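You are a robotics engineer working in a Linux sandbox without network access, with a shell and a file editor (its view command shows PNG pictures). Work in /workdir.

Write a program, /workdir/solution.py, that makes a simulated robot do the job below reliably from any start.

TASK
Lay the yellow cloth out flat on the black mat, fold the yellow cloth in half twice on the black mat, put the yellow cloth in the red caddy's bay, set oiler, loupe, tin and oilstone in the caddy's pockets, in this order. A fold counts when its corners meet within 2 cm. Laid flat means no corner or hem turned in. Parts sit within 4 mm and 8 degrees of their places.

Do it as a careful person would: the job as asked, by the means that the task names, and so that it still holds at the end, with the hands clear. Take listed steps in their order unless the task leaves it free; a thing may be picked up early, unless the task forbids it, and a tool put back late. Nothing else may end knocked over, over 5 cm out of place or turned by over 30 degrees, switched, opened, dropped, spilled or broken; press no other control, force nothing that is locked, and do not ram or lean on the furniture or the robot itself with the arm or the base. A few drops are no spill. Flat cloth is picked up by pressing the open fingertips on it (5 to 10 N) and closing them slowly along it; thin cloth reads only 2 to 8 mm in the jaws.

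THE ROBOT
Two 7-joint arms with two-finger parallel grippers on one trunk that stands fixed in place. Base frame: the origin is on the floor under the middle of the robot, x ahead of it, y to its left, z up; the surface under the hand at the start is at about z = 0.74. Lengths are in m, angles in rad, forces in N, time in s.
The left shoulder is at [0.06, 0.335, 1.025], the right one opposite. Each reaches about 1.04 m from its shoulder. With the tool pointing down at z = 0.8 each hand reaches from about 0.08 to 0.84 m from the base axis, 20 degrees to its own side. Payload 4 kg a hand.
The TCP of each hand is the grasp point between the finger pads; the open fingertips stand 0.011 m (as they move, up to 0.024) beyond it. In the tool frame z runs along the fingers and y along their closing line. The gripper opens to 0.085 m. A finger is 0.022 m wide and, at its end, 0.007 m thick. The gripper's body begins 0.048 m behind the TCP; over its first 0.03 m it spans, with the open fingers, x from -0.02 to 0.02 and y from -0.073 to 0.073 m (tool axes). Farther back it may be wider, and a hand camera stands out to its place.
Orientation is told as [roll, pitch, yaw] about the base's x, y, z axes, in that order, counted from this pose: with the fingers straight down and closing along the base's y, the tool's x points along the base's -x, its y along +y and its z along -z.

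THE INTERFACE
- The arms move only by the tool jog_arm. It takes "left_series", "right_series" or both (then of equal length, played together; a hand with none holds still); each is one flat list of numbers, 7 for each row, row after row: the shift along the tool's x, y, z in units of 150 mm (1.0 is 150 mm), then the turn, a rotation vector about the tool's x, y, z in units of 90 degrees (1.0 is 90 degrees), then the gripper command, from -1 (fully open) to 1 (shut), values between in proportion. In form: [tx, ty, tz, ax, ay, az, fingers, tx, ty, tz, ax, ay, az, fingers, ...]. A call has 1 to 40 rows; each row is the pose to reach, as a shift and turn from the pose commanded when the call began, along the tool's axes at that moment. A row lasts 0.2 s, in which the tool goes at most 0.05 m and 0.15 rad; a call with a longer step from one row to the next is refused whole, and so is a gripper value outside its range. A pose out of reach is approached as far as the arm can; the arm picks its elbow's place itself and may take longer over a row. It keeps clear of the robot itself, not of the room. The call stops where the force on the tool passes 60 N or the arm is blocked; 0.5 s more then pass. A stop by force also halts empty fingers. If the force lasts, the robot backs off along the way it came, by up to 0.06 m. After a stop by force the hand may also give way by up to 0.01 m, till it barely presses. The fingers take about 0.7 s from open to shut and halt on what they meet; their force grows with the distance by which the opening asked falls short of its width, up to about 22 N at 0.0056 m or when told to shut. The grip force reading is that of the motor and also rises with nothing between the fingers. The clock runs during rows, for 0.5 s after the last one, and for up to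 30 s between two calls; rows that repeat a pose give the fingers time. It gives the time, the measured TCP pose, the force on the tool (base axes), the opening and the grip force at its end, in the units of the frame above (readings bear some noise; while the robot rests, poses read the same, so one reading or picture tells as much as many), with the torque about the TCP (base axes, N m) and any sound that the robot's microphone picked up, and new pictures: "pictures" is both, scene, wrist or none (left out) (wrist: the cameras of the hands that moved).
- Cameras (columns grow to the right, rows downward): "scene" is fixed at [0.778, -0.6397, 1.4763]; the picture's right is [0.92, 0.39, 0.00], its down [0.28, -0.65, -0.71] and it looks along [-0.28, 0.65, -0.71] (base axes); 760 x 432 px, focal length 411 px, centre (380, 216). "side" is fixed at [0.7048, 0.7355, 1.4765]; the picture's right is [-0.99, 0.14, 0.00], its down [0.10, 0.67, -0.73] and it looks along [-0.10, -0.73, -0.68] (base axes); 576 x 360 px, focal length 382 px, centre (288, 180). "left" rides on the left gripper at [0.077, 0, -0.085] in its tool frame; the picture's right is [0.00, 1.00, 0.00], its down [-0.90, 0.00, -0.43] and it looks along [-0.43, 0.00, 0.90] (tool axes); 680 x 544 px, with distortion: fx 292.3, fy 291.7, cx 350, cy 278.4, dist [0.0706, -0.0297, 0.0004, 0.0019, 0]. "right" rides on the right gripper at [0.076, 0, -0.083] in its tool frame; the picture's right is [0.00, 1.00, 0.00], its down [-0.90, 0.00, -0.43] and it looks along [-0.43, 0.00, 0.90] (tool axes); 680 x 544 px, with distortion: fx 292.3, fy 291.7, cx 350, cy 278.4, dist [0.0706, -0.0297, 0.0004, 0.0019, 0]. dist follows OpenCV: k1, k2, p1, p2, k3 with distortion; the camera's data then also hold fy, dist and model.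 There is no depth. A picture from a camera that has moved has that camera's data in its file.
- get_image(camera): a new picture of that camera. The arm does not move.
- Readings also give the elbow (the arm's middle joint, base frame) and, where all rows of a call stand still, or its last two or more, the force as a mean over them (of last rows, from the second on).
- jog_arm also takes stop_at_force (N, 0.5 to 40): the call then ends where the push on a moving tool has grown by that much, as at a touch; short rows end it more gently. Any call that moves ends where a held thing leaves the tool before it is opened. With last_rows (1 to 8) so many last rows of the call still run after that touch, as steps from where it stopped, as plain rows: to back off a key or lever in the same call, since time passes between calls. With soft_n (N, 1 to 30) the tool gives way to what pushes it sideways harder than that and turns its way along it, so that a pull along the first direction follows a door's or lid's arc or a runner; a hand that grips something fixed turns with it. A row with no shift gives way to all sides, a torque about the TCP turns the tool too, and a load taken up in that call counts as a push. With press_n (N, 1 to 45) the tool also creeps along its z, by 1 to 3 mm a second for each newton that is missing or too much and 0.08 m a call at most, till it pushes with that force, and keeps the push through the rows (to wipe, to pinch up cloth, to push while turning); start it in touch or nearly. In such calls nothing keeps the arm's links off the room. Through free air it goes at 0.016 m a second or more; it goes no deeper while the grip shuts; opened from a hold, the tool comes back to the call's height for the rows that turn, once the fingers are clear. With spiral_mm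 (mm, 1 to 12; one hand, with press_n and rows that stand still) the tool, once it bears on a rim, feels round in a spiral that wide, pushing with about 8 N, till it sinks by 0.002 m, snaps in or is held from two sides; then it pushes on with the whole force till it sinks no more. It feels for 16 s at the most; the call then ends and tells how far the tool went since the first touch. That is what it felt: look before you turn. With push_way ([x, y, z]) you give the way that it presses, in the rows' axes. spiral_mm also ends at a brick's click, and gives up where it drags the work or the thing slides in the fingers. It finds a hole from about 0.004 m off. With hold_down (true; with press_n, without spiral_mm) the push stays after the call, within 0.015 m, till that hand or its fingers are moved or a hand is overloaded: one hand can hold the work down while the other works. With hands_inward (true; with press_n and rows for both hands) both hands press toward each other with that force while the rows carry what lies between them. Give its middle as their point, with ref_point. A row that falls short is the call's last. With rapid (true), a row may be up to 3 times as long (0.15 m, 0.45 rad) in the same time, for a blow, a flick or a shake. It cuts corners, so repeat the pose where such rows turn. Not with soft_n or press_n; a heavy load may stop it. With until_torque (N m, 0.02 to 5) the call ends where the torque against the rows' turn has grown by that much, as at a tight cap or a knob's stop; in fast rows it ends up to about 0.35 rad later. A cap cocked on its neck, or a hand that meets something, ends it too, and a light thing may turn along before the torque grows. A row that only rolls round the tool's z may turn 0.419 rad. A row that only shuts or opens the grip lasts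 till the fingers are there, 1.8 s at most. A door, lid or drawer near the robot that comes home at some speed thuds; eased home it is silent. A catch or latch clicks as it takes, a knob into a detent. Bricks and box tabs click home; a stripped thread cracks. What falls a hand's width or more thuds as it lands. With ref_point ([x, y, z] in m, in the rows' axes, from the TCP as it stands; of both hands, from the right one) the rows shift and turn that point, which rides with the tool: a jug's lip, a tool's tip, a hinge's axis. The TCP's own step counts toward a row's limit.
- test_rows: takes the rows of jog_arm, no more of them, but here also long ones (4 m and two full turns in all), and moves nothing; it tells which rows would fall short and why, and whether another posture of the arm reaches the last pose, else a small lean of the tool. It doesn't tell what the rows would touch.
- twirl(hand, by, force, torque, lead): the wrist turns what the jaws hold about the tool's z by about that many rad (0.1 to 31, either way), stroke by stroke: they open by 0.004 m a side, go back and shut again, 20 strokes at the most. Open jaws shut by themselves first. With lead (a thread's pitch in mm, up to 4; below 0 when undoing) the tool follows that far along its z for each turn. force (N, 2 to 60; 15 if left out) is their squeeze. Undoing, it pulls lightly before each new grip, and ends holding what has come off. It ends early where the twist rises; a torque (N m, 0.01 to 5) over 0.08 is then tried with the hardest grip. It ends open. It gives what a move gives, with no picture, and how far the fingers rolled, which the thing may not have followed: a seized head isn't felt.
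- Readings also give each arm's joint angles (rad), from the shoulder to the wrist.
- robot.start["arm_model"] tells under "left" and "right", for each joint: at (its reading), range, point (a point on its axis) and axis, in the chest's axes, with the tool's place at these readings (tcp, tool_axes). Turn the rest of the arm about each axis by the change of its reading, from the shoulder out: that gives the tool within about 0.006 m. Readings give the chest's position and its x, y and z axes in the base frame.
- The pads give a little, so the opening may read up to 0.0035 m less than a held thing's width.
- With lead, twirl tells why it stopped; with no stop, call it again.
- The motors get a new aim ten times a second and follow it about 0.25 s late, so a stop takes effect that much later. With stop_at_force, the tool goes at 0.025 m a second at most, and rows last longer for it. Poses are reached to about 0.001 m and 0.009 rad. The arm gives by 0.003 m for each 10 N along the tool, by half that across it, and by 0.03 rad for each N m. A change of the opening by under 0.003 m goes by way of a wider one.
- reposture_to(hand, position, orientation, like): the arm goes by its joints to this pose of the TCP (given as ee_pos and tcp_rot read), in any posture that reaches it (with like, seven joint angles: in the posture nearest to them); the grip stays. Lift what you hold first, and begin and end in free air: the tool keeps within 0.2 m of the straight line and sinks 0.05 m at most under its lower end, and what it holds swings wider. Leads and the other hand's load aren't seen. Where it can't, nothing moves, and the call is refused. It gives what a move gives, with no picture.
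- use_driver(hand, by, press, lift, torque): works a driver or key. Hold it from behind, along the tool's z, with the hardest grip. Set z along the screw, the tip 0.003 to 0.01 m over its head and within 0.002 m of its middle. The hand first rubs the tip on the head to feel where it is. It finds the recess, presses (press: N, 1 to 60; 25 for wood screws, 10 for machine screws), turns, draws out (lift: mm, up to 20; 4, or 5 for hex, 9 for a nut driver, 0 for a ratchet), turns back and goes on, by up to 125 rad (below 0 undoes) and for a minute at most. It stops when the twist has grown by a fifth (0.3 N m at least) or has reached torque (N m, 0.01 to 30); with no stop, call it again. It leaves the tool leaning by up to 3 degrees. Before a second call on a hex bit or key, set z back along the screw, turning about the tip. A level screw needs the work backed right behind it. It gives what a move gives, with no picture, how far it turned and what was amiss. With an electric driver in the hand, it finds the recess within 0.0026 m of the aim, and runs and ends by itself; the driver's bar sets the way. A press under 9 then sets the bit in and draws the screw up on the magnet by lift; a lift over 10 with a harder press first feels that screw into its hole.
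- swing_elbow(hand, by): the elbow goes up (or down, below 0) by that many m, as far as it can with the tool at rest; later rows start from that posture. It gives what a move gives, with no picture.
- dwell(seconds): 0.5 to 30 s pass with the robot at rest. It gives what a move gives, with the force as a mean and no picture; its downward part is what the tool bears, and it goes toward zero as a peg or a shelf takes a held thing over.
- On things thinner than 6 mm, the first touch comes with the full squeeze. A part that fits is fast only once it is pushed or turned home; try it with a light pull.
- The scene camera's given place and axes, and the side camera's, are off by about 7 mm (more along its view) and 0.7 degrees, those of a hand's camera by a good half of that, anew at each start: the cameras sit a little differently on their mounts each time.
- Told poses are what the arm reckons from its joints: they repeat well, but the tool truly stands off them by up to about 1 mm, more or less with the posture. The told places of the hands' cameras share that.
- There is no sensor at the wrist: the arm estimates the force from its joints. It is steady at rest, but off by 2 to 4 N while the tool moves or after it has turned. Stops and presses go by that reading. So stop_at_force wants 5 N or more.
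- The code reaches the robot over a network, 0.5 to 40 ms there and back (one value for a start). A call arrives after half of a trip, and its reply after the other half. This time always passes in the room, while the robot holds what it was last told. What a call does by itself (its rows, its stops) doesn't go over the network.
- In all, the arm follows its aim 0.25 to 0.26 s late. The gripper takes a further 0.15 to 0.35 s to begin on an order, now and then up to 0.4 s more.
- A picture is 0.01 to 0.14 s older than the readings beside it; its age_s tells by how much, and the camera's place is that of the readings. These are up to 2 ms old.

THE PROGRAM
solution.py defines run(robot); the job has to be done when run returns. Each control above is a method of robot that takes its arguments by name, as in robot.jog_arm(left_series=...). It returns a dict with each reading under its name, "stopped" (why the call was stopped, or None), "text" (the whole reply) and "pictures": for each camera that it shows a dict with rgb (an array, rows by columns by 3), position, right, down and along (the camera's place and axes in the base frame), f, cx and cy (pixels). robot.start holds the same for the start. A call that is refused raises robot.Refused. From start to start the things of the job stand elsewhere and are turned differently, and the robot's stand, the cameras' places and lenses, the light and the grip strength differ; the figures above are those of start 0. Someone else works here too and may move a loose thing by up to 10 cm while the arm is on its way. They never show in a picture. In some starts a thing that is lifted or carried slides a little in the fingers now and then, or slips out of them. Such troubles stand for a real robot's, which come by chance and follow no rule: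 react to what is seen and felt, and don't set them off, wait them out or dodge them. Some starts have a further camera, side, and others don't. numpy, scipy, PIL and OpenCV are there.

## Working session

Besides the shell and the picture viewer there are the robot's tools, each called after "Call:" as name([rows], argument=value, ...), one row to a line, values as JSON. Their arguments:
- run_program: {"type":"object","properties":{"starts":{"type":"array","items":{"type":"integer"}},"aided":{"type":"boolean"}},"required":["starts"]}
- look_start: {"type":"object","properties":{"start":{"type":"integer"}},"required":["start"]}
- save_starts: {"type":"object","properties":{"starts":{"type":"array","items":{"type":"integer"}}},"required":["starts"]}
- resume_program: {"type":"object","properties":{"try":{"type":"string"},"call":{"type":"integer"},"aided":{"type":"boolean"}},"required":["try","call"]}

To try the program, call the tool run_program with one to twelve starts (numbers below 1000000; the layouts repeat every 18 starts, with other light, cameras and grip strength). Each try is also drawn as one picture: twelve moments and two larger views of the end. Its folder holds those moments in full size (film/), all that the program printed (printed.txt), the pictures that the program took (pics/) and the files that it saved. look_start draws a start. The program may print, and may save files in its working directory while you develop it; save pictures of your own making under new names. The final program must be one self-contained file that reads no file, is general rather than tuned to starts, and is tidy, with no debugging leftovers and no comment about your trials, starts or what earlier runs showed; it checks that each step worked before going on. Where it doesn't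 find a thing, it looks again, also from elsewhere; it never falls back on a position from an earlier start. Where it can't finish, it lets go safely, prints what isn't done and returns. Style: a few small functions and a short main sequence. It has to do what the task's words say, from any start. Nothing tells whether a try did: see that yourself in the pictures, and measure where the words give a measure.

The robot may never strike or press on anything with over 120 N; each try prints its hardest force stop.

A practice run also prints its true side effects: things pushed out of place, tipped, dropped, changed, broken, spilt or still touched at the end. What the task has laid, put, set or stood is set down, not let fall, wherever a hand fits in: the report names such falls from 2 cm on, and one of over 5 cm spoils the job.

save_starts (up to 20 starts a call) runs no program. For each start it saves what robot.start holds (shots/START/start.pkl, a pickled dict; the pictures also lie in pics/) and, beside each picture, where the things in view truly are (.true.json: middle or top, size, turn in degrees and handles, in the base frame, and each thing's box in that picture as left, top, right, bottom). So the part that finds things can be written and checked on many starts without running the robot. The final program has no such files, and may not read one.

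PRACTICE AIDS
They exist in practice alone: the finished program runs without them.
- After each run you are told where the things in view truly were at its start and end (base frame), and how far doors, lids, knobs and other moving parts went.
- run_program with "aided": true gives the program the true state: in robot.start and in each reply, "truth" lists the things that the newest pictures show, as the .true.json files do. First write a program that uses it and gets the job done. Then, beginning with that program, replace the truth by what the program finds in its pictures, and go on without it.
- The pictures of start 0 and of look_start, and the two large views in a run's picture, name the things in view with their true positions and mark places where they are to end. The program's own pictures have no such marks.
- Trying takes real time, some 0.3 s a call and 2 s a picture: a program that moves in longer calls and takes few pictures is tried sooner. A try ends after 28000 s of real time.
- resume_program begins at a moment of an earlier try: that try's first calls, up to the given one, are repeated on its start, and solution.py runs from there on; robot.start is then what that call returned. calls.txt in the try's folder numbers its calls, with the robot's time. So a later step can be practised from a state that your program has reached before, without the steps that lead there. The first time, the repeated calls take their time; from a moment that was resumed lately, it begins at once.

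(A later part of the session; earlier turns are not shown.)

```bash
cd /workdir; cat dev/d_cloth.py
```

```text
# ---------------------------------------------------------------- seeing the cloth

def resampled(outline, step=0.002):
    closed = ndimage.gaussian_filter1d(outline, 1.5, axis=0, mode="wrap")
    closed = np.vstack([closed, closed[:1]])
    run = np.concatenate([[0], np.cumsum(np.linalg.norm(np.diff(closed, axis=0), axis=1))])
    ticks = np.arange(0, run[-1], step)
    return np.stack([np.interp(ticks, run, closed[:, k]) for k in (0, 1)], 1)


def spot_cloth(view):
    """The outline of the broadest yellow patch, a point every 2 mm, or None."""
    plan = Plan(view.ground(view.centre, MAT_Z)[0], 0.45, MAT_Z + 0.002, 0.001)
    mask = np.uint8(view.sample(plan.points, view.mask(YELLOW)) > 0.5)
    broad = cv2.distanceTransform(mask, cv2.DIST_L2, 3) * plan.step
    if broad.max() < 0.016:
        return None
    labels = cv2.connectedComponents(mask)[1]
    outline = resampled(plan.outlines(labels == labels.flat[broad.argmax()])[0])
    LAST[:] = [view, outline]  #DBG
    return outline


def openness(outline):
    return area(outline) / HEMS.prod()


def depth_in(outline, point):
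    return cv2.pointPolygonTest(np.float32(outline), tuple(map(float, point)), True)


def on_mat(mat, outline, margin=0.004):
    return np.abs(to_frame(mat, outline)).max() < MAT_SIDE / 2 - margin


def corners_of(outline):
    """The four corners of a roughly oblong outline: near right, far right, far left, near left."""
    frame = box_of(outline)[0]
    local = to_frame([*frame[:2], wrap(frame[2], np.pi / 2)], outline)
    return outline[np.argmax(local @ SQUARE.T, axis=0)]


def sides_of(outline):
    """The distances from corner to corner: right, far, left and near side."""
    corners = corners_of(outline)
    return np.linalg.norm(corners - np.roll(corners, -1, 0), axis=1)


def lies_flat(mat, outline):
    """Whether the whole cloth shows, each hem at its full length."""
    short = min(np.max(np.tile(hems, 2) - sides_of(outline)) for hems in (HEMS, HEMS[::-1]))
    dbg("FLAT?", round(openness(outline), 3), sides_of(outline).round(3), on_mat(mat, outline))  #DBG
    return on_mat(mat, outline) and openness(outline) > 0.97 and short < 0.009


class Tip:
    """A point of the cloth's outline, with the outline's inner angle there and the way inward."""

    def __init__(self, outline, index, arm=8):
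        self.outline, self.index, self.point = outline, index, outline[index]
        start = bearing(outline[(index + arm) % len(outline)] - self.point)
        self.angle = (bearing(outline[index - arm] - self.point) - start) % (2 * np.pi)
        self.inward, self.depth = start + self.angle / 2, 0.008


def tips_of(outline, widest=2.4):
    """The outline's tips; two that lie close together are approached askew, so that a pinch takes only one."""
    tips = [Tip(outline, index) for index in range(len(outline))]
    least = ndimage.minimum_filter1d([tip.angle for tip in tips], 17, mode="wrap")
    tips = [tip for tip, angle in zip(tips, least) if tip.angle == angle < widest]
    for first, second in zip(tips, tips[1:] + tips[:1]):
        close = np.linalg.norm(first.point - second.point) < 0.042
        if close and depth_in(outline, (first.point + second.point) / 2) < -0.003:
            first.inward, second.inward = first.inward - 0.6, second.inward + 0.6
            first.depth = second.depth = 0.004
    return tips


def hem_doubt(first, second):
    """How little the outline from one tip on to the next looks like a whole hem with two clean corners."""
    run = np.roll(first.outline, -first.index, 0)[:(second.index - first.index) % len(first.outline)]
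    chord = second.point - first.point
    bulge = np.abs((run - first.point) @ leftward(unit(chord))).max()
    length = np.linalg.norm(chord) + 0.003
    misfit = max(HEMS[0] - length, 0) / 0.02 + max(length - HEMS[1], 0) / 0.006
    skew = sum(max((tip.angle - 1.75) / 0.25, (1.5 - tip.angle) / 0.6, 0) ** 2 for tip in (first, second))
    return misfit ** 2 + (bulge / 0.018) ** 2 + skew


def pairs_to_try(outline, held):
    """Pairs of tips to lift the cloth by, best first: likely hems, then tips that lie far apart."""
    ranked, opened = [], openness(outline) > 0.6
    for first, second in itertools.permutations(tips_of(outline), 2):
        length = np.linalg.norm(first.point - second.point)
        again = sum(any(np.linalg.norm(tip.point - xy) < 0.06 for xy in held) for tip in (first, second))
        doubt = hem_doubt(first, second) + (2 * again if opened else 20 * (again == 2) + 5 * (len(held) == 1))
        if doubt < (40 if opened else 9):
            ranked.append((doubt - 40, True, (first, second)))
        if first.angle < second.angle and length > 0.19:
            ranked.append((20 - 30 * length + 20 * (again == 2) + max(first.angle, 1.7) + max(second.angle, 1.7), False, (first, second)))
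    return sorted(ranked, key=lambda entry: entry[0])


# ---------------------------------------------------------------- handling the cloth

# The cloth is lifted to `hang` plus `over`, turned by `turn`, and drawn down over `run` along `way` to `end`.
Lay = namedtuple("Lay", "end way run hang turn over", defaults=[0.0])


def finger_reach(gap):
    """How far the fingertips stand beyond the TCP."""
    return 0.025 - 2.4 * max(gap - 0.012, 0) ** 2


def tips_at(p):
    return p[:3] + finger_reach(p[6]) * tool_axes(p)[:, 2]


def regapped(p, gap):
    """The pose with another gap and the fingertips as far out as before."""
    place = tips_at(p) - finger_reach(gap) * tool_axes(p)[:, 2]
    return pose(place, place[2], p[3], gap, p[4:6])


def tips_pose(xy, z, heading, gap, lean):
    """The pose with the fingertips at xy and their lowest edge at z."""
    p = pose(xy, z, heading, gap, lean)
    axes = tool_axes(p)
    p[:3] -= finger_reach(gap) * axes[:, 2]
    p[2] += np.abs(axes[2, :2]) @ [0.011, 0.007 + gap / 2]
    return p


def on_tips(hand, xy, z, heading, gap, way=None, lean=(0.0, 0.0)):
    """The same, with as much added lean, outward or along `way`, as reach requires."""
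    way = direction(outward(hand, xy)) if way is None else way
    for more in np.arange(0, 1.5, 0.02):
        p = tips_pose(xy, z, heading, gap, lean + more * way)
        if reachable(hand, p):
            break
    return p


def level_pinch(hand, xy, heading, gap, turn=0.0, lean=(0.0, 0.0)):
    """A pose with both fingertips level on the cloth, the wrist free to turn on by `turn`."""
    out = outward(hand, xy)
    twist = wrap(heading - out, np.pi)
    way = direction(out + twist)
    p = on_tips(hand, xy, MAT_Z, out + wrap(twist + turn / 2, np.pi) - turn / 2, gap, way, lean)
    return on_tips(hand, xy + unit(p[4:6]) * min(0.04 * np.linalg.norm(p[4:6]), 0.008), MAT_Z, p[3], gap, way, lean)


def tip_pinch(hand, tip, deeper=0.0, turn=0.0, gap=PINCH_GAP):
    """A pose with a finger on either side of a tip, turned off that as little as reach allows."""
    out, spot = outward(hand, tip.point), tip.point + (tip.depth + deeper) * direction(tip.inward)
    for heading in out + wrap(tip.inward - out, np.pi) * np.linspace(1, 0, 11):
        p = level_pinch(hand, spot, heading, gap + 2 * deeper, turn)
        if np.linalg.norm(p[4:6]) < 0.55:
            break
    return p


def feasible(stations, obstacles):
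    """Whether the hands can take each of these sets of poses, clear of each other and of the things about."""
    for poses in stations:
        for hand, p in poses.items():
            too_flat = p[2] < MAT_Z + 0.05 and np.linalg.norm(p[4:6]) > MAX_LEAN
            if too_flat or not reachable(hand, p) or stretch(hand, p) < ARM_FOLDED or clearance(body(hand, p), obstacles) < 0.002:
                return False
        if len(poses) == 2 and arms_apart(poses) < 0.008:
            return False
    return True


def carry(rig, stations, **options):
    return rig.move({hand: [poses[hand] for poses in stations] for hand in stations[0]}, **options)


def raised(poses, dz, gap=None):
    return {hand: changed(p, dz=dz, gap=gap) if dz < 0.04 else leaned(hand, changed(p, dz=dz, gap=gap))
            for hand, p in poses.items()}


def middle_of(poses):
    return np.mean([tips_at(p)[:2] for p in poses.values()], axis=0)


def moved(poses, place, turn, height):
    """The poses shifted and turned as one, so that the middle of their fingertips is at this place."""
    return {hand: on_tips(hand, from_frame([*place, turn], tips_at(p)[:2] - middle_of(poses)),
                          MAT_Z + height, p[3] + turn, p[6]) for hand, p in poses.items()}


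def lay_stations(poses, lay):
    """The way up until the cloth hangs free, and the slanting way down that draws it out."""
    start, top = lay.end - lay.run * lay.way, lay.hang + lay.over
    up = [moved(poses, middle_of(poses), 0, part * top) for part in (0.5, 1)]
    up += [moved(poses, start + part * (middle_of(poses) - start), (1 - part) * lay.turn, top) for part in (0.5, 0)]
    down = [moved(poses, start + part * lay.run * lay.way, lay.turn, height * lay.hang + 0.003)
            for part, height in ((0, 1), (0.33, 0.76), (0.9, 0.1), (1, 0))]
    return up, down


def holding(rig, hands):
    return [hand for hand in hands if 0.0005 < rig.gap(hand) < 0.016]


def touch_down(rig, poses):
    """Bring the open fingertips down to the cloth; false if they meet something under it."""
    rig.travel({**{other(hand): aside(other(hand), p) for hand, p in poses.items()}, **raised(poses, 0.12)})
    carry(rig, [raised(poses, 0.055)], speed=0.12)
    return carry(rig, [raised(poses, dz) for dz in (0.03, 0.006)], stop_at_force=10)


def downward(rig, hands):
    """Straight down, in the tools' axes."""
    return unit(-sum(tool_axes(rig.pose(hand))[2] for hand in hands)).tolist()


def shut_along(rig, poses):
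    """Press the fingertips down and shut them slowly; false if cloth that springs off a finger cuts that short."""
    rows, count = {}, int(max(map(rig.gap, poses)) / 0.0035) + 2
    for hand, p in poses.items():
        p = changed(p, rig.pose(hand)[2] - regapped(p, rig.gap(hand))[2])
        rows[hand] = [regapped(p, gap) for gap in np.pad(np.linspace(rig.gap(hand), 0, count), 2, "edge")]
    return rig.play(rows, press_n=9, push_way=downward(rig, poses))


def rise(rig, hands, *heights, gap=None, **options):
    return carry(rig, [raised(rig.poses(hands), dz, gap) for dz in heights], **options)


def pinch(rig, poses):
    """Press the open fingertips on the cloth, shut them along it and lift a little; true if all hands hold it."""
    if touch_down(rig, poses) and any(shut_along(rig, poses) for _ in range(12)) and holding(rig, poses) == list(poses):
        rise(rig, poses, 0.022, gap=0, speed=0.04)
        if holding(rig, poses) == list(poses):
            return True
    dbg("PINCH FAILED")  #DBG
    let_go(rig, poses)
    return False


def let_go(rig, hands, gap=PINCH_GAP):
    """Open and rise; gives the places of the fingertips."""
    poses = rig.poses(hands)
    gap = max([gap] + [rig.gap(hand) + 0.008 for hand in hands if rig.grip[hand] == 0 and rig.gap(hand) > EMPTY])
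    carry(rig, [raised(poses, 0, gap)])
    top = raised(poses, 0.12)
    if len(top) == 2 and arms_apart(top) < 0.005:
        top = arranged({hand: (tips_at(p), tips_at(p)[2], p[3], poses[hand][4:6]) for hand, p in top.items()}, np.zeros((0, 4)))
    carry(rig, [raised(poses, 0.015, gap), raised(poses, 0.035, gap), raised(top, 0, gap)])
    return [tips_at(p)[:2] for p in poses.values()]


def lay_out(rig, mat, hands, stations, speed):
    """Lay the held cloth down and let go; a hand that is left holding it alone trails it over the mat."""
    up, down = stations
    if not (carry(rig, up, speed=speed, hold=2) and carry(rig, down, speed=speed)):
        dbg("SLIP", rig.state["stopped"])  #DBG
        if len(hands) == 2 and len(holding(rig, hands)) == 1:
            return trail(rig, mat, *holding(rig, hands))
    return let_go(rig, hands)


def side_of(mat):
    """1 if the mat lies to the left, else -1."""
    return 1 if nearest_hand(mat) == "left" else -1


def trail(rig, mat, hand):
    """Let the cloth hang from one hand and lay it down along the mat's diagonal."""
    way = direction(mat[2] + side_of(mat) * np.pi / 4)
    way, run = (way, 0.44) if hand == nearest_hand(mat) else (-way, 0.25)
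    end, p = mat[:2] + 0.17 * way, rig.pose(hand)
    rig.go(other(hand), max((aside(other(hand), xy) for xy in (p, end, end - run * way)), key=lambda q: abs(q[1])))
    return lay_out(rig, mat, [hand], lay_stations({hand: p}, Lay(end, way, run, 0.39, outward(hand, end) - p[3], 0.12)), 0.21)


# ---------------------------------------------------------------- spreading

def plan_drape(bench, tips, is_hem, deeper, flip):
    """Pinch poses at two tips and the lay that is to follow, or None if the hands cannot do it."""
    mat, plans = bench.mat, []
    for left, right in (tips, tips[::-1]):
        line = left.point - right.point
        if is_hem:
            body_beyond = ((left.outline.mean(0) - right.point) @ leftward(line) < 0) != flip
            way, run = direction(mat[2]) * (-1 if body_beyond else 1), 0.35
            end = from_frame(mat, [-0.17 if body_beyond else 0.135, -0.025 * side_of(mat)])
        else:
            way, run = direction(mat[2] - side_of(mat) * np.pi / 4), 0.29
            end = mat[:2] + 0.03 * way
        across = bearing(leftward(way)) % np.pi
        poses = {hand: tip_pinch(hand, tip, deeper, wrap(across - bearing(line))) for hand, tip in zip(HANDS, (left, right))}
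        lay = Lay(end, way, run, 0.315, wrap(across - bearing(tips_at(poses["left"]) - tips_at(poses["right"]))))
        if abs(lay.turn) < 2.2 and feasible(sum(lay_stations(poses, lay), [poses, raised(poses, 0.12)]), bench.obstacles()):
            plans.append((max(np.linalg.norm(p[4:6]) for p in poses.values()) + 0.1 * abs(lay.turn), poses, lay))
    return min(plans, key=lambda plan: plan[0])[1:] if plans else None


def drape(bench, outline, held, deeper, flip):
    """Let the cloth hang between both hands and lay it out; gives where they let go, None without a fit pair of tips."""
    rig = bench.rig
    for cost, is_hem, tips in pairs_to_try(outline, held)[:10]:
        plan = plan_drape(bench, tips, is_hem, deeper, flip and openness(outline) > 0.72)
        dbg("PAIR", round(cost, 2), is_hem, [(np.round(t.point, 3).tolist(), round(t.angle, 2)) for t in tips], plan is not None)  #DBG
        if plan:
            poses, lay = plan
            dbg_cloth(f"{'hem' if is_hem else 'far'} {cost + 40 * is_hem:.1f}", bench, poses)  #DBG
            return lay_out(rig, bench.mat, HANDS, lay_stations(rig.poses(), lay), 0.18) if pinch(rig, poses) else []
    return None


def shake_out(bench, outline, held, misses):
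    """Pinch an outlying tip and trail the cloth over the mat by it; gives where the hand let go."""
    away, plans = np.mean(held or outline, axis=0), []
    for hand in (nearest_hand(bench.mat), other(nearest_hand(bench.mat))):
        for tip in sorted(tips_of(outline, np.pi), key=lambda tip: 0.04 * tip.angle - np.linalg.norm(tip.point - away)):
            poses = {hand: tip_pinch(hand, tip, 0.004 * (misses % 3))}
            if feasible([poses], bench.obstacles() + [0, 0, 0, 0.008]):
                plans.append(poses)
    if not plans:
        raise Failure("no hand can get at the cloth")
    poses = plans[misses % len(plans)]
    dbg_cloth("one", bench, poses)  #DBG
    return trail(bench.rig, bench.mat, *poses) if pinch(bench.rig, poses) else []


def smooth(bench, outline, way):
    """Draw the cloth over the mat by its near (-1) or far (1) corners, which pulls the wrinkles out."""
    rig, mat, corners = bench.rig, bench.mat, corners_of(outline)
    leading = corners[[3, 0] if way < 0 else [2, 1]]
    spots = [corner + 0.036 * unit(corners.mean(0) - corner) for corner in leading]
    poses = {hand: on_tips(hand, spot, MAT_Z, outward(hand, spot), 0.02) for hand, spot in zip(HANDS, spots)}
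    turn = wrap(mat[2] + np.pi / 2 - bearing(leading[0] - leading[1]))
    dbg_cloth(f"drag {way}", bench, poses)  #DBG
    for reach in ((-0.158, -0.145, -0.13) if way < 0 else (0.15, 0.13, 0.11)):
        ends = moved(poses, from_frame(mat, [reach, -0.025 * side_of(mat)]), turn, 0.0)
        if feasible([poses, ends], bench.obstacles()):
            if touch_down(rig, poses):
                carry(rig, [raised(poses, -0.0005)], speed=0.02, hold=1)
                halfway = moved(poses, (middle_of(poses) + middle_of(ends)) / 2, turn / 2, 0.0)
                carry(rig, [raised(halfway, -0.0005), raised(ends, -0.0005)], speed=0.05)
            rise(rig, HANDS, 0.02, 0.12)
            return


def full_corners(outline):
    """Where the corners would be if none were turned in, and how far each is."""
    frame, sides = box_of(outline)
    corners = corners_of(from_frame(frame, SQUARE * sides / 2))
    return corners, np.array([-depth_in(outline, corner) for corner in corners])


def iron(bench, outline, way):
    """Stroke the near (-1) or far (1) corners outward and press them flat; each hand in turn holds the hem down."""
    corners, lacks = full_corners(outline)
    starts, ends = {}, {}
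    for hand, index in zip(HANDS, (3, 0) if way < 0 else (2, 1)):
        edges = np.array([unit(corners[k] - corners[index]) for k in (3 - index, index ^ 1)])
        inside = 1.4 * lacks[index]
        spots = corners[index] + np.array([[inside + 0.04, max(inside - 0.008, 0.014)], [0.009, 0.013]]) @ edges
        starts[hand], ends[hand] = (on_tips(hand, spot, MAT_Z, outward(hand, spot), 0.0) for spot in spots)
    dbg_cloth(f"iron {way}", bench, starts)  #DBG
    if feasible([starts, ends], bench.obstacles()):
        if touch_down(bench.rig, starts):
            stations = [raised(starts, -0.001)]
            for hand in HANDS:
                stroke = changed(starts[hand], 0.003), changed(ends[hand], 0.003), changed(ends[hand], -0.001)
                stations += [{**stations[-1], hand: p} for p in stroke]
            carry(bench.rig, stations[1:], speed=0.03, hold=1)
        let_go(bench.rig, HANDS, 0.0)


def spread(bench):
    """Work the cloth until it lies flat on the near part of the mat; gives its outline."""
    mat, held, touches, misses, rounds = bench.mat, [], 0, 0, 0
    for attempt in range(60):
        outline = bench.see_cloth()
        frame = box_of(outline)[0]
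        nearer_half, square_on = to_frame(mat, frame[:2])[0] < -0.015, abs(wrap(frame[2] - mat[2], np.pi / 2)) < 0.3
        if lies_flat(mat, outline) and square_on and (nearer_half or touches > 2):
            return outline
        touches += 1
        if openness(outline) > 0.72 and square_on and touches <= (2 if nearer_half else 3):
            smooth(bench, outline, 1 if nearer_half else -1)
            held = []
        elif openness(outline) > 0.95 and square_on and touches <= 5:
            iron(bench, outline, SQUARE[full_corners(outline)[1].argmax(), 0])
        else:
            rounds += touches > 2
            stalled = attempt % 6 == 5 and openness(outline) < 0.6 or misses > 2
            ends = drape(bench, outline, held, 0.004 * misses, rounds % 2) if on_mat(mat, frame[:2]) and not stalled else None
            if ends is None:
                ends = shake_out(bench, outline, held, misses)
            if ends and not on_mat(mat, frame[:2]):
                bench.survey()
            if ends:
                held, bench.cloth = ends, mat[:2]
            touches, misses = 0, 0 if ends else misses + 1
    raise Failure("the cloth could not be laid flat")


# ---------------------------------------------------------------- folding

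# The fingers take the cloth `gap` wide, `inset` from its edges. It hangs `hang` low, is turned by `turn`, and is
# laid from `start` (mat's frame) over `run` along `way` till the fingertips are `low`; they then stroke on.
Fold = namedtuple("Fold", "gap inset hang turn start way run lean low stroke")
FOLDS = (Fold(0.04, 0.012, 0.135, -np.pi / 2, (-0.025, -0.158), np.pi / 2, 0.2, 0.4, 0.008, 0.045),
         Fold(0.07, 0.017, 0.12, 0.0, (0.075, 0.0), np.pi, 0.165, -0.2, 0.011, 0.06))


def arranged(wishes, obstacles):
    """Poses for both hands' (xy, z, heading, lean), leaned off that as little as reach and room allow."""
    def poses(more, gap):
        return {hand: tips_pose(xy, z, heading, gap, lean + extra)
                for (hand, (xy, z, heading, lean)), extra in zip(wishes.items(), more.reshape(2, 2))}

    def slack(more):
        opened = poses(more, PINCH_GAP)
        reach = [ARM_REACH - 0.002 - stretch(hand, p) for hand, p in opened.items()]
        room = [clearance(body(hand, p), obstacles) - 0.005 for hand, p in opened.items()]
        return 10 * np.array([arms_apart(opened) - 0.01, *reach, *room])

    best = minimize(lambda more: more @ more, np.zeros(4), constraints={"type": "ineq", "fun": slack},
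                    method="SLSQP", options={"maxiter": 25, "ftol": 1e-4})
    return poses(best.x, 0.0)


def crease_pinches(bench, outline, fold, turn):
    """Pinch poses at the middles of the left and right edge, and how far the hands must lean apart; or None."""
    corners = full_corners(outline)[0]
    middles = corners[2:].mean(0), corners[:2].mean(0)
    inwards = np.outer([1, -1], unit(middles[1] - middles[0]))
    spots = [middle + (fold.inset - depth_in(outline, middle)) * inward for middle, inward in zip(middles, inwards)]
    for splay in np.arange(0, MAX_LEAN, 0.02):
        poses = {hand: level_pinch(hand, spot, bearing(inward), fold.gap, turn, splay * inward)
                 for hand, spot, inward in zip(HANDS, spots, inwards)}
        if feasible([poses], bench.obstacles()):
            return poses, splay
    return None, None


def halving_stations(bench, poses, splay, fold, turn):
    """The way up until the halves hang together, and the slanting way down that lays them out."""
    def station(xy, share, height, lean):
        offsets = {hand: from_frame([0, 0, share * turn], tips_at(p)[:2] - middle) for hand, p in poses.items()}
        return arranged({hand: (xy + offset, MAT_Z + height, poses[hand][3] + share * turn, lean * way - splay * unit(offset))
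                         for hand, offset in offsets.items()}, bench.obstacles())

    mat, middle = bench.mat, middle_of(poses)
    turn = wrap(mat[2] + np.pi / 2 + turn - bearing(tips_at(poses["left"]) - tips_at(poses["right"])))
    start, way = from_frame(mat, np.add(fold.start, [0, np.clip(0.02 - mat[1], -0.03, 0.11)])), direction(mat[2] + fold.way)
    top = fold.hang + 0.015
    up = [station(middle, 0, height, 0) for height in (0.08, top)]
    up += [station(middle + share * (start - middle), share, top, 0.75 * share * fold.lean) for share in (0.25, 0.5, 0.75, 1)]
    slant = (0, fold.hang, 0.75), (0.55, 0.71 * fold.hang, 1), (1, fold.low, 1)
    return up, [station(start + part * fold.run * way, 1, height, share * fold.lean) for part, height, share in slant]


def halve(bench, outline, fold):
    """Pinch both ends of the crease, lift till the halves hang together, lay them down and stroke the crease flat."""
    rig, turn = bench.rig, fold.turn * side_of(bench.mat)
    poses, splay = crease_pinches(bench, outline, fold, turn)
    dbg_cloth(f"fold{FOLDS.index(fold) + 1}", bench, poses or {})  #DBG
    if poses and pinch(rig, poses):
        up, down = halving_stations(bench, rig.poses(), splay, fold, turn)
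        way = direction(bench.mat[2] + fold.way)
        if carry(rig, up, speed=0.1, hold=2) and carry(rig, down, speed=0.1):
            dbg_note(rig, "laid")  #DBG
            carry(rig, [{hand: changed(p, 0, run * way, 0.015) for hand, p in down[-1].items()}
                        for run in (0.001, 0.002, 0.003, 0.004, fold.stroke)], speed=0.04)
        bench.cloth = np.mean(let_go(rig, HANDS, 0.015), axis=0) - 0.07 * way


def fold_once(bench, outline):
    iron(bench, outline, -1)
    halve(bench, bench.see_cloth(), FOLDS[0])


def fold_again(bench, outline):
    halve(bench, outline, FOLDS[1])


def is_strip(mat, outline):
    """Whether the cloth lies folded once, corner on corner."""
    sides = sides_of(outline)
    dbg("STRIP?", round(openness(outline), 3), sides.round(3), box_of(outline)[1].round(3))  #DBG
    return on_mat(mat, outline) and sides[::2].min() > HEMS[0] - 0.02 and np.all(np.abs(sides[1::2] - 0.13) < 0.025)


def is_packet(outline):
    """Whether the cloth lies folded twice, corner on corner."""
    sides = box_of(outline)[1]
    dbg("PACKET?", round(openness(outline), 3), sides_of(outline).round(3), sides.round(3))  #DBG
    return 0.2 < openness(outline) < 0.3 and sides.max() < 0.175


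def in_bay(caddy, outline):
    return np.all(np.abs(to_frame(caddy, outline) - BAY) < BAY_SIDES / 2)


def stow(bench, outline):
    """Pinch the folded cloth where its two creases lie on each other, and tow it over the rim into the bay."""
    rig, corners, hand = bench.rig, full_corners(outline)[0], nearest_hand(bench.caddy)
    inward = unit(corners[0] - corners[2])
    p = level_pinch(hand, corners[2] + 0.028 * inward, bearing(inward), FULL_GAP, -1.6)
    dbg_cloth("stow", bench, {hand: p})  #DBG
    if not (feasible([{hand: p}], bench.obstacles()) and pinch(rig, {hand: p})):
        return
    begun = to_frame(bench.caddy, tips_at(p)[:2])
    route = [(begun, 0.03, 0.005, 0.02, 0.2), (begun, 0.08, -0.045, 0.02, -0.4), ((begun + BAY) / 2, 0.05, 0.07, 0.02, -1.1),
             (BAY, -0.01, 0.16, 0.045, -1.6), (BAY, -0.025, 0.05, 0.045, -1.6), (BAY, 0.02, -0.04, 0.03, -1.1),
             (BAY, 0.055, -0.075, 0.008, -0.8)]
    level = p[3] + wrap(bench.caddy[2] - bearing(-inward))
    rig.go(hand, *[on_tips(hand, from_frame(bench.caddy, origin + [x, y]), MAT_Z + height, level + heading, 0.0)
                   for origin, x, y, height, heading in route], speed=0.08)
    dbg_note(rig, "towed")  #DBG
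    bench.cloth = let_go(rig, [hand])[0] - 0.08 * direction(bench.caddy[2] - 0.8)


def put_cloth_away(bench):
    """Spread, fold and stow the cloth, beginning anew whenever a step does not come out right."""
    steps = (("lay the cloth flat", None, lambda outline: lies_flat(bench.mat, outline)),
             ("fold the cloth", fold_once, lambda outline: is_strip(bench.mat, outline)),
             ("fold the cloth again", fold_again, lambda outline: is_packet(outline) and on_mat(bench.mat, outline, 0)),
             ("put the cloth in the bay", stow, lambda outline: is_packet(outline) and in_bay(bench.caddy, outline)))
    for _ in range(8):
        outline = spread(bench)
        for _, step, worked in steps[1:]:
            step(bench, outline)
            outline = bench.see_cloth()
            if not worked(outline):
                break
        else:
            dbg_cloth("end", bench)  #DBG
            return
    dbg_cloth("bad", bench)  #DBG
    raise Failure("the cloth could not be folded and stowed")
```

```bash
cd /workdir; cat dev/c_vision.py dev/dbg.py dev/f_main.py
```

```text
# ---------------------------------------------------------------- pictures

class View:
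    """A picture with its camera; `mount` corrects the camera's turn and place in its own axes, `gain` its colours."""

    def __init__(self, data, mount=(0.0,) * 6, gain=1.0):
        told = Rotation.from_matrix(np.array([data["right"], data["down"], data["along"]], float).T)
        self.data = data
        self.rgb = np.float32(np.asarray(data["rgb"]) * gain)
        self.axes = (told * Rotation.from_rotvec(mount[:3])).as_matrix()
        self.eye = np.asarray(data["position"], float) + told.apply(mount[3:])
        self.focal = np.array([data["f"], data.get("fy", data["f"])])
        self.centre = np.array([data["cx"], data["cy"]]) - 0.5
        self.dist = np.asarray(data.get("dist", np.zeros(5)), float)

    def pixels(self, points):
        local = (np.asarray(points) - self.eye) @ self.axes
        x, y = np.moveaxis(local[..., :2] / np.maximum(local[..., 2:], 1e-3), -1, 0)
        k1, k2, p1, p2, k3 = self.dist
        r2 = np.minimum(x * x + y * y, 2.6)
        gain = 1 + r2 * (k1 + r2 * (k2 + r2 * k3))
        bent = np.stack([x * gain + p2 * r2, y * gain + p1 * r2], -1)
        bent += np.stack([x, y], -1) * np.clip(2 * (p1 * y + p2 * x), -0.1, 0.1)[..., None]
        return bent * self.focal + self.centre

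    def ground(self, pixels, z):
        """Where the rays through these pixels meet the level z."""
        bent = (np.asarray(pixels, float).reshape(-1, 1, 2) - self.centre) / self.focal
        rays = at_height(cv2.undistortPoints(bent, np.eye(3), self.dist)[:, 0], 1.0) @ self.axes.T
        return self.eye[:2] + rays[:, :2] * ((z - self.eye[2]) / rays[:, 2])[:, None]

    def sample(self, points, image=None):
        """The picture's values at a two-dimensional array of points; zero outside the picture."""
        image = self.rgb if image is None else image
        where = np.clip(self.pixels(points), -9, 9999).astype(np.float32)
        return cv2.remap(image.astype(np.float32), where, None, cv2.INTER_LINEAR)

    def mask(self, colour):
        """Where the picture has this colour, given as ranges of hue, saturation and brightness."""
        (hue_from, hue_to), (pale, deep), (dark, bright) = colour
        hue, sat, val = np.moveaxis(cv2.cvtColor(cv2.GaussianBlur(self.rgb, (0, 0), 0.6), cv2.COLOR_RGB2HSV), -1, 0)
        return ((hue - hue_from) % 360 <= hue_to - hue_from) & (pale <= sat) & (sat <= deep) & (dark <= val) & (val < bright)


class Plan:
    """A square grid on a level plane, to see pictures as from straight above."""

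    def __init__(self, middle, half, z, step):
        self.origin, self.step = np.asarray(middle[:2]) - half, step
        ticks = np.arange(int(2 * half / step) + 1) * step
        self.points = at_height(np.stack(np.meshgrid(ticks, ticks), -1) + self.origin, z)

    def outlines(self, mask):
        """The outlines of the mask's patches, largest first, counter-clockwise, in metres."""
        found = cv2.findContours(mask.astype(np.uint8), cv2.RETR_LIST, cv2.CHAIN_APPROX_NONE)[0]
        found = sorted((c for c in found if cv2.contourArea(c, True) < -8), key=cv2.contourArea, reverse=True)
        return [c[::-1, 0] * self.step + self.origin for c in found]


def area(outline):
    return cv2.contourArea(np.float32(outline))


def box_of(outline):
    """The smallest rectangle round an outline: its frame and its two sides."""
    middle, sides, angle = cv2.minAreaRect(np.float32(outline))
    return np.array([*middle, np.radians(angle)]), np.array(sides)


def viewpoint(hand, target, distance, twist, gap):
    """A pose from which the hand's camera sees the target clear of the fingers."""
    way = outward(hand, target)
    for lean in np.arange(0, 1.2, 0.03):
        p = pose(target, MAT_Z, way + twist, gap, lean * direction(way))
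        p[:3] -= tool_axes(p) @ [0.077 - 0.12 * distance, 0, distance - 0.085]
        if reachable(hand, p):
            break
    return p


def look(rig, hand, target, distance, twist=0.0):
    """A picture of the target from this hand, the other hand standing back."""
    gap = FULL_GAP if rig.grip[hand] else 0.0
    rig.travel({hand: viewpoint(hand, target[:2], distance, twist, gap), other(hand): aside(other(hand), target)})
    return rig.picture(hand)


def search(rig, name, spot, near, distance):
    """What `spot` finds in a picture of the place; failing that, in wider pictures from round about."""
    for shift in (None, (0, 0), (0, -0.22), (0, 0.22), (-0.15, 0), (0.15, 0)):
        target = np.clip(near[:2] + (shift or 0), [0.3, -0.8], [0.8, 0.6])
        found = spot(look(rig, nearest_hand(target), target, 0.56 if shift else distance))
        if found is not None:
            return found
    raise Failure(f"the {name} was not found")


def aside(hand, target):
    """A waiting pose between the target and the hand's rest, clear of the other hand and of its view."""
    side = 1 if hand == "left" else -1
    place = np.array([0.45, side * max(side * target[1] + 0.36, 0.05)])
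    return pose(place, 1.0, outward(hand, place), FULL_GAP)


# ---------------------------------------------------------------- the mat

def spot_mat(view):
    """The rough frame of the dark square in a picture, or None."""
    plan = Plan((0.6, 0.0), 1.0, MAT_Z, 0.005)
    light = cv2.GaussianBlur(view.sample(plan.points).max(-1), (0, 0), 0.8)
    best, best_fill = None, 0.8
    for level in range(30, 150, 8):
        dark = cv2.morphologyEx(np.uint8((light < level) & (light > 0)), cv2.MORPH_OPEN, np.ones((7, 7)))
        for outline in plan.outlines(dark)[:6]:
            frame, sides = box_of(outline)
            fill = area(outline) / sides.prod() - np.abs(sides - MAT_SIDE).max()
            if np.abs(sides - MAT_SIDE).max() < 0.03 and fill > best_fill:
                best, best_fill = np.array([*frame[:2], wrap(frame[2], np.pi / 2)]), fill
    return best


def steepest(values, blur):
    """For each row of samples, the fractional index of its steepest rise, and that rise."""
    rise = ndimage.gaussian_filter1d(values, blur, axis=1, order=1, mode="nearest")
    rows, best = np.arange(len(rise)), rise[:, 1:-1].argmax(1) + 1
    before, peak, after = (rise[rows, best + k] for k in (-1, 0, 1))
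    return best + np.clip((after - before) / (4 * peak - 2 * before - 2 * after + 1e-9), -0.5, 0.5), peak


def mat_edge_pixels(view, mat, span):
    """For each side of the mat, the pixels where dark turns to light within `span` of it."""
    across = MAT_SIDE / 2 + np.arange(-span, span, 0.0005)
    along = np.linspace(-0.47, 0.47, 40) * MAT_SIDE
    sides = []
    for side in range(4):
        frame = mat + [0, 0, side * np.pi / 2]
        values = view.sample(at_height(from_frame(frame, np.stack(np.meshgrid(across, along), -1)), MAT_Z))[..., 1]
        edge = np.stack([across[0] + 0.0005 * steepest(values, 4)[0], along], 1)
        pixels = view.pixels(at_height(from_frame(frame, edge), MAT_Z))
        clear = (values.min(1) > 3) & (values[:, -3:].sum(1) > 1.4 * values[:, :3].sum(1))
        sides.append(pixels[clear & (pixels[:, 1] < FINGER_ROW)])
    return sides


def fit_mount(views, mat):
    """The camera's mount correction and the mat's frame that agree best with all views of the mat."""
    def misfit(x):
        errors = [x[:3] * 0.05, x[3:6] * 0.08]
        for view, sides in zip(views, edges):
            view = View(view.data, x[:6])
            for side, pixels in enumerate(sides):
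                frame = x[6:] + [0, 0, side * np.pi / 2]
                z = TABLE_Z if to_frame(frame, view.eye[:2])[0] > MAT_SIDE / 2 else MAT_Z
                if len(pixels):
                    errors.append(to_frame(frame, view.ground(pixels, z))[:, 0] - MAT_SIDE / 2)
        return np.concatenate(errors) * 1000

    x = np.concatenate([np.zeros(6), mat])
    for span in (0.035, 0.015, 0.01, 0.01):
        edges = [mat_edge_pixels(View(view.data, x[:6]), x[6:], span) for view in views]
        fit = least_squares(misfit, x, loss="cauchy", f_scale=span * 80, x_scale=0.01)
        x = fit.x
    dbg("mount", np.round(x, 4).tolist(), len(fit.fun), np.median(np.abs(fit.fun)).round(2))  #DBG
    if np.sum(np.abs(fit.fun) < 1) < 60 * len(views):
        raise Failure("the mat's edges could not be measured")
    return x[:6], x[6:]


def find_mat(rig):
    """Turn the cameras outward and look for the mat, from further places if need be."""
    views = [View(data) for data in rig.robot.start["pictures"].values()]
    rig.move({hand: [rig.pose(hand) * [1, 1, 1, 0.6, 1, 1, 1]] for hand in HANDS})
    rig.travel({hand: rest_pose(hand) for hand in HANDS})
    for hand, y in ((None, 0), ("scene", 0), ("left", 0.2), ("right", -0.2), ("left", 0.5), ("right", -0.5)):
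        if hand:
            views = [look(rig, hand, (0.68, y), 0.6) if hand in HANDS else rig.picture(hand)]
        for view in views:
            mat = spot_mat(view)
            if mat is not None:
                return mat
    raise Failure("the black mat was not found")


def calibrate(rig, mat):
    """Learn each hand camera's mount and colour cast from views of the mat; gives the mat's exact frame."""
    for hand in HANDS:
        turn = np.sign(rig.pose(hand)[3] - outward(hand, mat))
        views = [look(rig, hand, mat[:2] + shift, distance, twist * turn) for shift, distance, twist in
                 (((0, 0), 0.46, 1.5), ((-0.02, 0.14), 0.55, 0), ((-0.02, -0.14), 0.42, 0), ((0, 0), 0.46, -1.5))]
        nearer = spot_mat(views[1])
        mount, mat = fit_mount(views, mat if nearer is None else nearer)
        grey = np.median([view.sample(Plan(mat, 0.14, MAT_Z, 0.005).points) for view in views], axis=(0, 1, 2))
        rig.cameras[hand] = mount, MAT_GREY / grey
    return mat


import time as _time, pickle as _pickle
_T0 = _time.time(); TRUTH = {}; LAST = []; _N = [0, 0]
def dbg(*a):
    with open("log.txt", "a") as f: print(*a, file=f)
def dbg_truth(reply):
    _N[0] += 1
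    for t in reply.get("truth") or []: TRUTH[t["name"]] = t
def dbg_call(rig, rows, first, options):
    s = rig.state; dbg_truth(s)
    out = f"  #{_N[0]} t={s['time']:.1f} real={_time.time()-_T0:.0f} {options or ''}"
    for h, poses in rows.items():
        goal = poses[first:first + 40][-1]; p = rig.pose(h)
        miss = np.linalg.norm(goal[:3] - p[:3])
        out += f" | {h[0]} {np.round(p[:6], 3).tolist()} gap={s[h+'_finger_gap']} F={s[h+'_ft_force']}"
        if miss > 0.012 and not options: out += f" MISS {miss:.3f} q={s[h+'_joint angles']}"
    extra = [l for l in s["text"].split("\n") if not l.startswith(("left", "right", "chest", "time"))]
    dbg(out, *extra)
    if s["time"] > globals().get("CAP", 1e9): raise TimeoutError("cap")
def dbg_cloth(tag, bench, poses={}):
    view, outline = LAST; mid = box_of(outline)[0][:2]
    half = 0.25 if openness(outline) > 0.31 or tag[:3] in ("one", "far", "hem") else 0.125
    plan = Plan(bench.mat[:2] - [0.02, 0] if on_mat(bench.mat, mid) and half > 0.2 else mid, half, MAT_Z + 0.002, half / 220)
    im = np.ascontiguousarray(view.sample(plan.points).clip(0, 255).astype(np.uint8)[..., ::-1])
    px = lambda p: tuple(int(round(v)) for v in (np.asarray(p[:2]) - plan.origin) / plan.step)
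    c = TRUTH.get("yellow cloth")
    if c:
        k = np.array(c["own_corners"])
        for q, col in zip(k, ((0, 0, 255), (0, 255, 0), (255, 0, 255), (255, 255, 0))): cv2.circle(im, px(view.ground(view.pixels(q), MAT_Z + 0.002)[0]), 5, col, 2)
        dbg("CLOTH", tag, c["own_corners"], c["lies_open"], c["top_z"], "hems", np.linalg.norm((k - np.roll(k, -1, 0))[:, :2], axis=1).round(3).tolist(), "spread", np.linalg.norm((k[:, None] - k)[..., :2], axis=2).max().round(3), f"#{_N[0]}")
    else: dbg("CLOTH", tag, "[[]]", round(openness(outline), 2), f"#{_N[0]}")
    for p in poses.values():
        for s in (1, -1): cv2.line(im, *[px(from_frame([*tips_at(p)[:2], p[3]], [x, s * (p[6] / 2 + 0.003)])) for x in (-0.011, 0.011)], (255, 60, 0), 2)
    im = np.ascontiguousarray(im.transpose(1, 0, 2)[::-1, ::-1])
    cv2.putText(im, f"{tag} #{_N[0]} a={openness(outline):.3f}", (4, im.shape[0] - 6), 0, 0.7, (255, 255, 255), 2)
    _N[1] += 1
    cv2.imwrite(f"d{_N[1]:02d}.jpg", im)
    _pickle.dump(dict(tag=tag, call=_N[0], outline=outline, mat=bench.mat, truth=c, poses=poses, parts={p.name: f for p, f in bench.parts.items()}), open(f"d{_N[1]:02d}.pkl", "wb"))

def dbg_held(tag, x=None):
    c = TRUTH.get("yellow cloth")
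    dbg("HELD", tag, x is not None and np.round(np.array(x) * 1000).astype(int).tolist(), c and np.round((np.array(c["own_corners"]) - [0, 0, MAT_Z]) * 1000).astype(int).tolist())

def guarded(main):
    def run(robot):
        try: main(robot)
        except Exception:
            import traceback; dbg("EXC", traceback.format_exc())
    return run

def resumed(robot):
    rig = Rig(robot); dbg_truth(robot.start); eye = rig.picture("scene").eye
    STATE = min(globals()["STATES"], key=lambda s: np.linalg.norm(eye - s["eye"])); _N[0] = STATE["call"] + 1
    rig.cameras = {h: (np.array(m), np.array(g)) for h, (m, g) in STATE["cameras"].items()}
    bench = Bench.__new__(Bench); bench.rig = rig; bench.mat = np.array(STATE["mat"]); bench.caddy = np.array(STATE["caddy"]); bench.parts = {p: np.array(STATE["parts"][p.name]) for p in PARTS if p.name in STATE["parts"]}; bench.cloth = np.array(STATE["cloth"]); dbg_bench(bench)
    return bench

def dbg_bench(bench):
    dbg("STATE", dict(cameras={h: [np.round(x, 5).tolist() for x in c] for h, c in bench.rig.cameras.items()}, mat=bench.mat.round(5).tolist(), caddy=bench.caddy.round(5).tolist()))

TRUE_NAME = {"oiler": "small oiler", "loupe": "black loupe", "tin": "marking blue tin", "oilstone": "orange oilstone"}
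def dbg_part(tag, part, frame, oversize, share, view):
    t = TRUTH.get(TRUE_NAME[part.name])
    dbg(tag, part.name, f"#{_N[0]}", frame.round(4).tolist(), "err", t and np.round((frame[:2] - t["centre"][:2]) * 1000, 1).tolist(), t and t["foot_top_z"], t and t["tilt"], "over", round(oversize * 1000, 1), "share", round(float(share), 2))

def dbg_note(rig, tag):
    rig.picture("scene"); dbg_held(tag, [tips_at(p) - [0, 0, MAT_Z] for p in rig.poses().values()])

def dbg_snap(rig, hand, xyz, r=110):
    v = rig.picture(hand); u = np.clip(v.pixels(np.array(xyz)).astype(int), r, [680 - r, 544 - r]); _N[1] += 1
    cv2.imwrite(f"c{_N[1]:02d}.jpg", v.rgb[u[1] - r:u[1] + r, u[0] - r:u[0] + r, ::-1].clip(0, 255).astype(np.uint8), [1, 95])


# ---------------------------------------------------------------- the job

def stand_back(rig):
    """Set down whatever is still held and take the hands clear."""
    for hand in HANDS:
        if rig.grip[hand] == 0 and rig.gap(hand) > EMPTY:
            rig.go(hand, changed(rig.pose(hand), MAT_Z + 0.015 - tips_at(rig.pose(hand))[2]), stop_at_force=6)
        if rig.pose(hand)[2] < 0.88:
            release(rig, hand, min(rig.gap(hand) + 0.008, FULL_GAP))
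    rig.travel({hand: rest_pose(hand) for hand in HANDS})


@guarded  #DBG
def run(robot):
    rig = Rig(robot)
    dbg_truth(robot.start); _N[0] = 0  #DBG
    undone = ["cloth"] + [part.name for part in PARTS]
    try:
        bench = Bench(rig)
        dbg_bench(bench)  #DBG
        put_cloth_away(bench)
        undone.remove("cloth")
        for part in PARTS:
            set_part(bench, part)
            undone.remove(part.name)
            dbg("DONE", part.name[:4])  #DBG
    except (Failure, robot.Refused) as error:
        dbg("Failure", error, __import__("traceback").format_exc())  #DBG
        print(f"Stopped: {error}. Not put away: {', '.join(undone)}.")
    try:
        stand_back(rig)
    except (Failure, robot.Refused) as error:
        print(f"The hands could not be taken back: {error}.")
```

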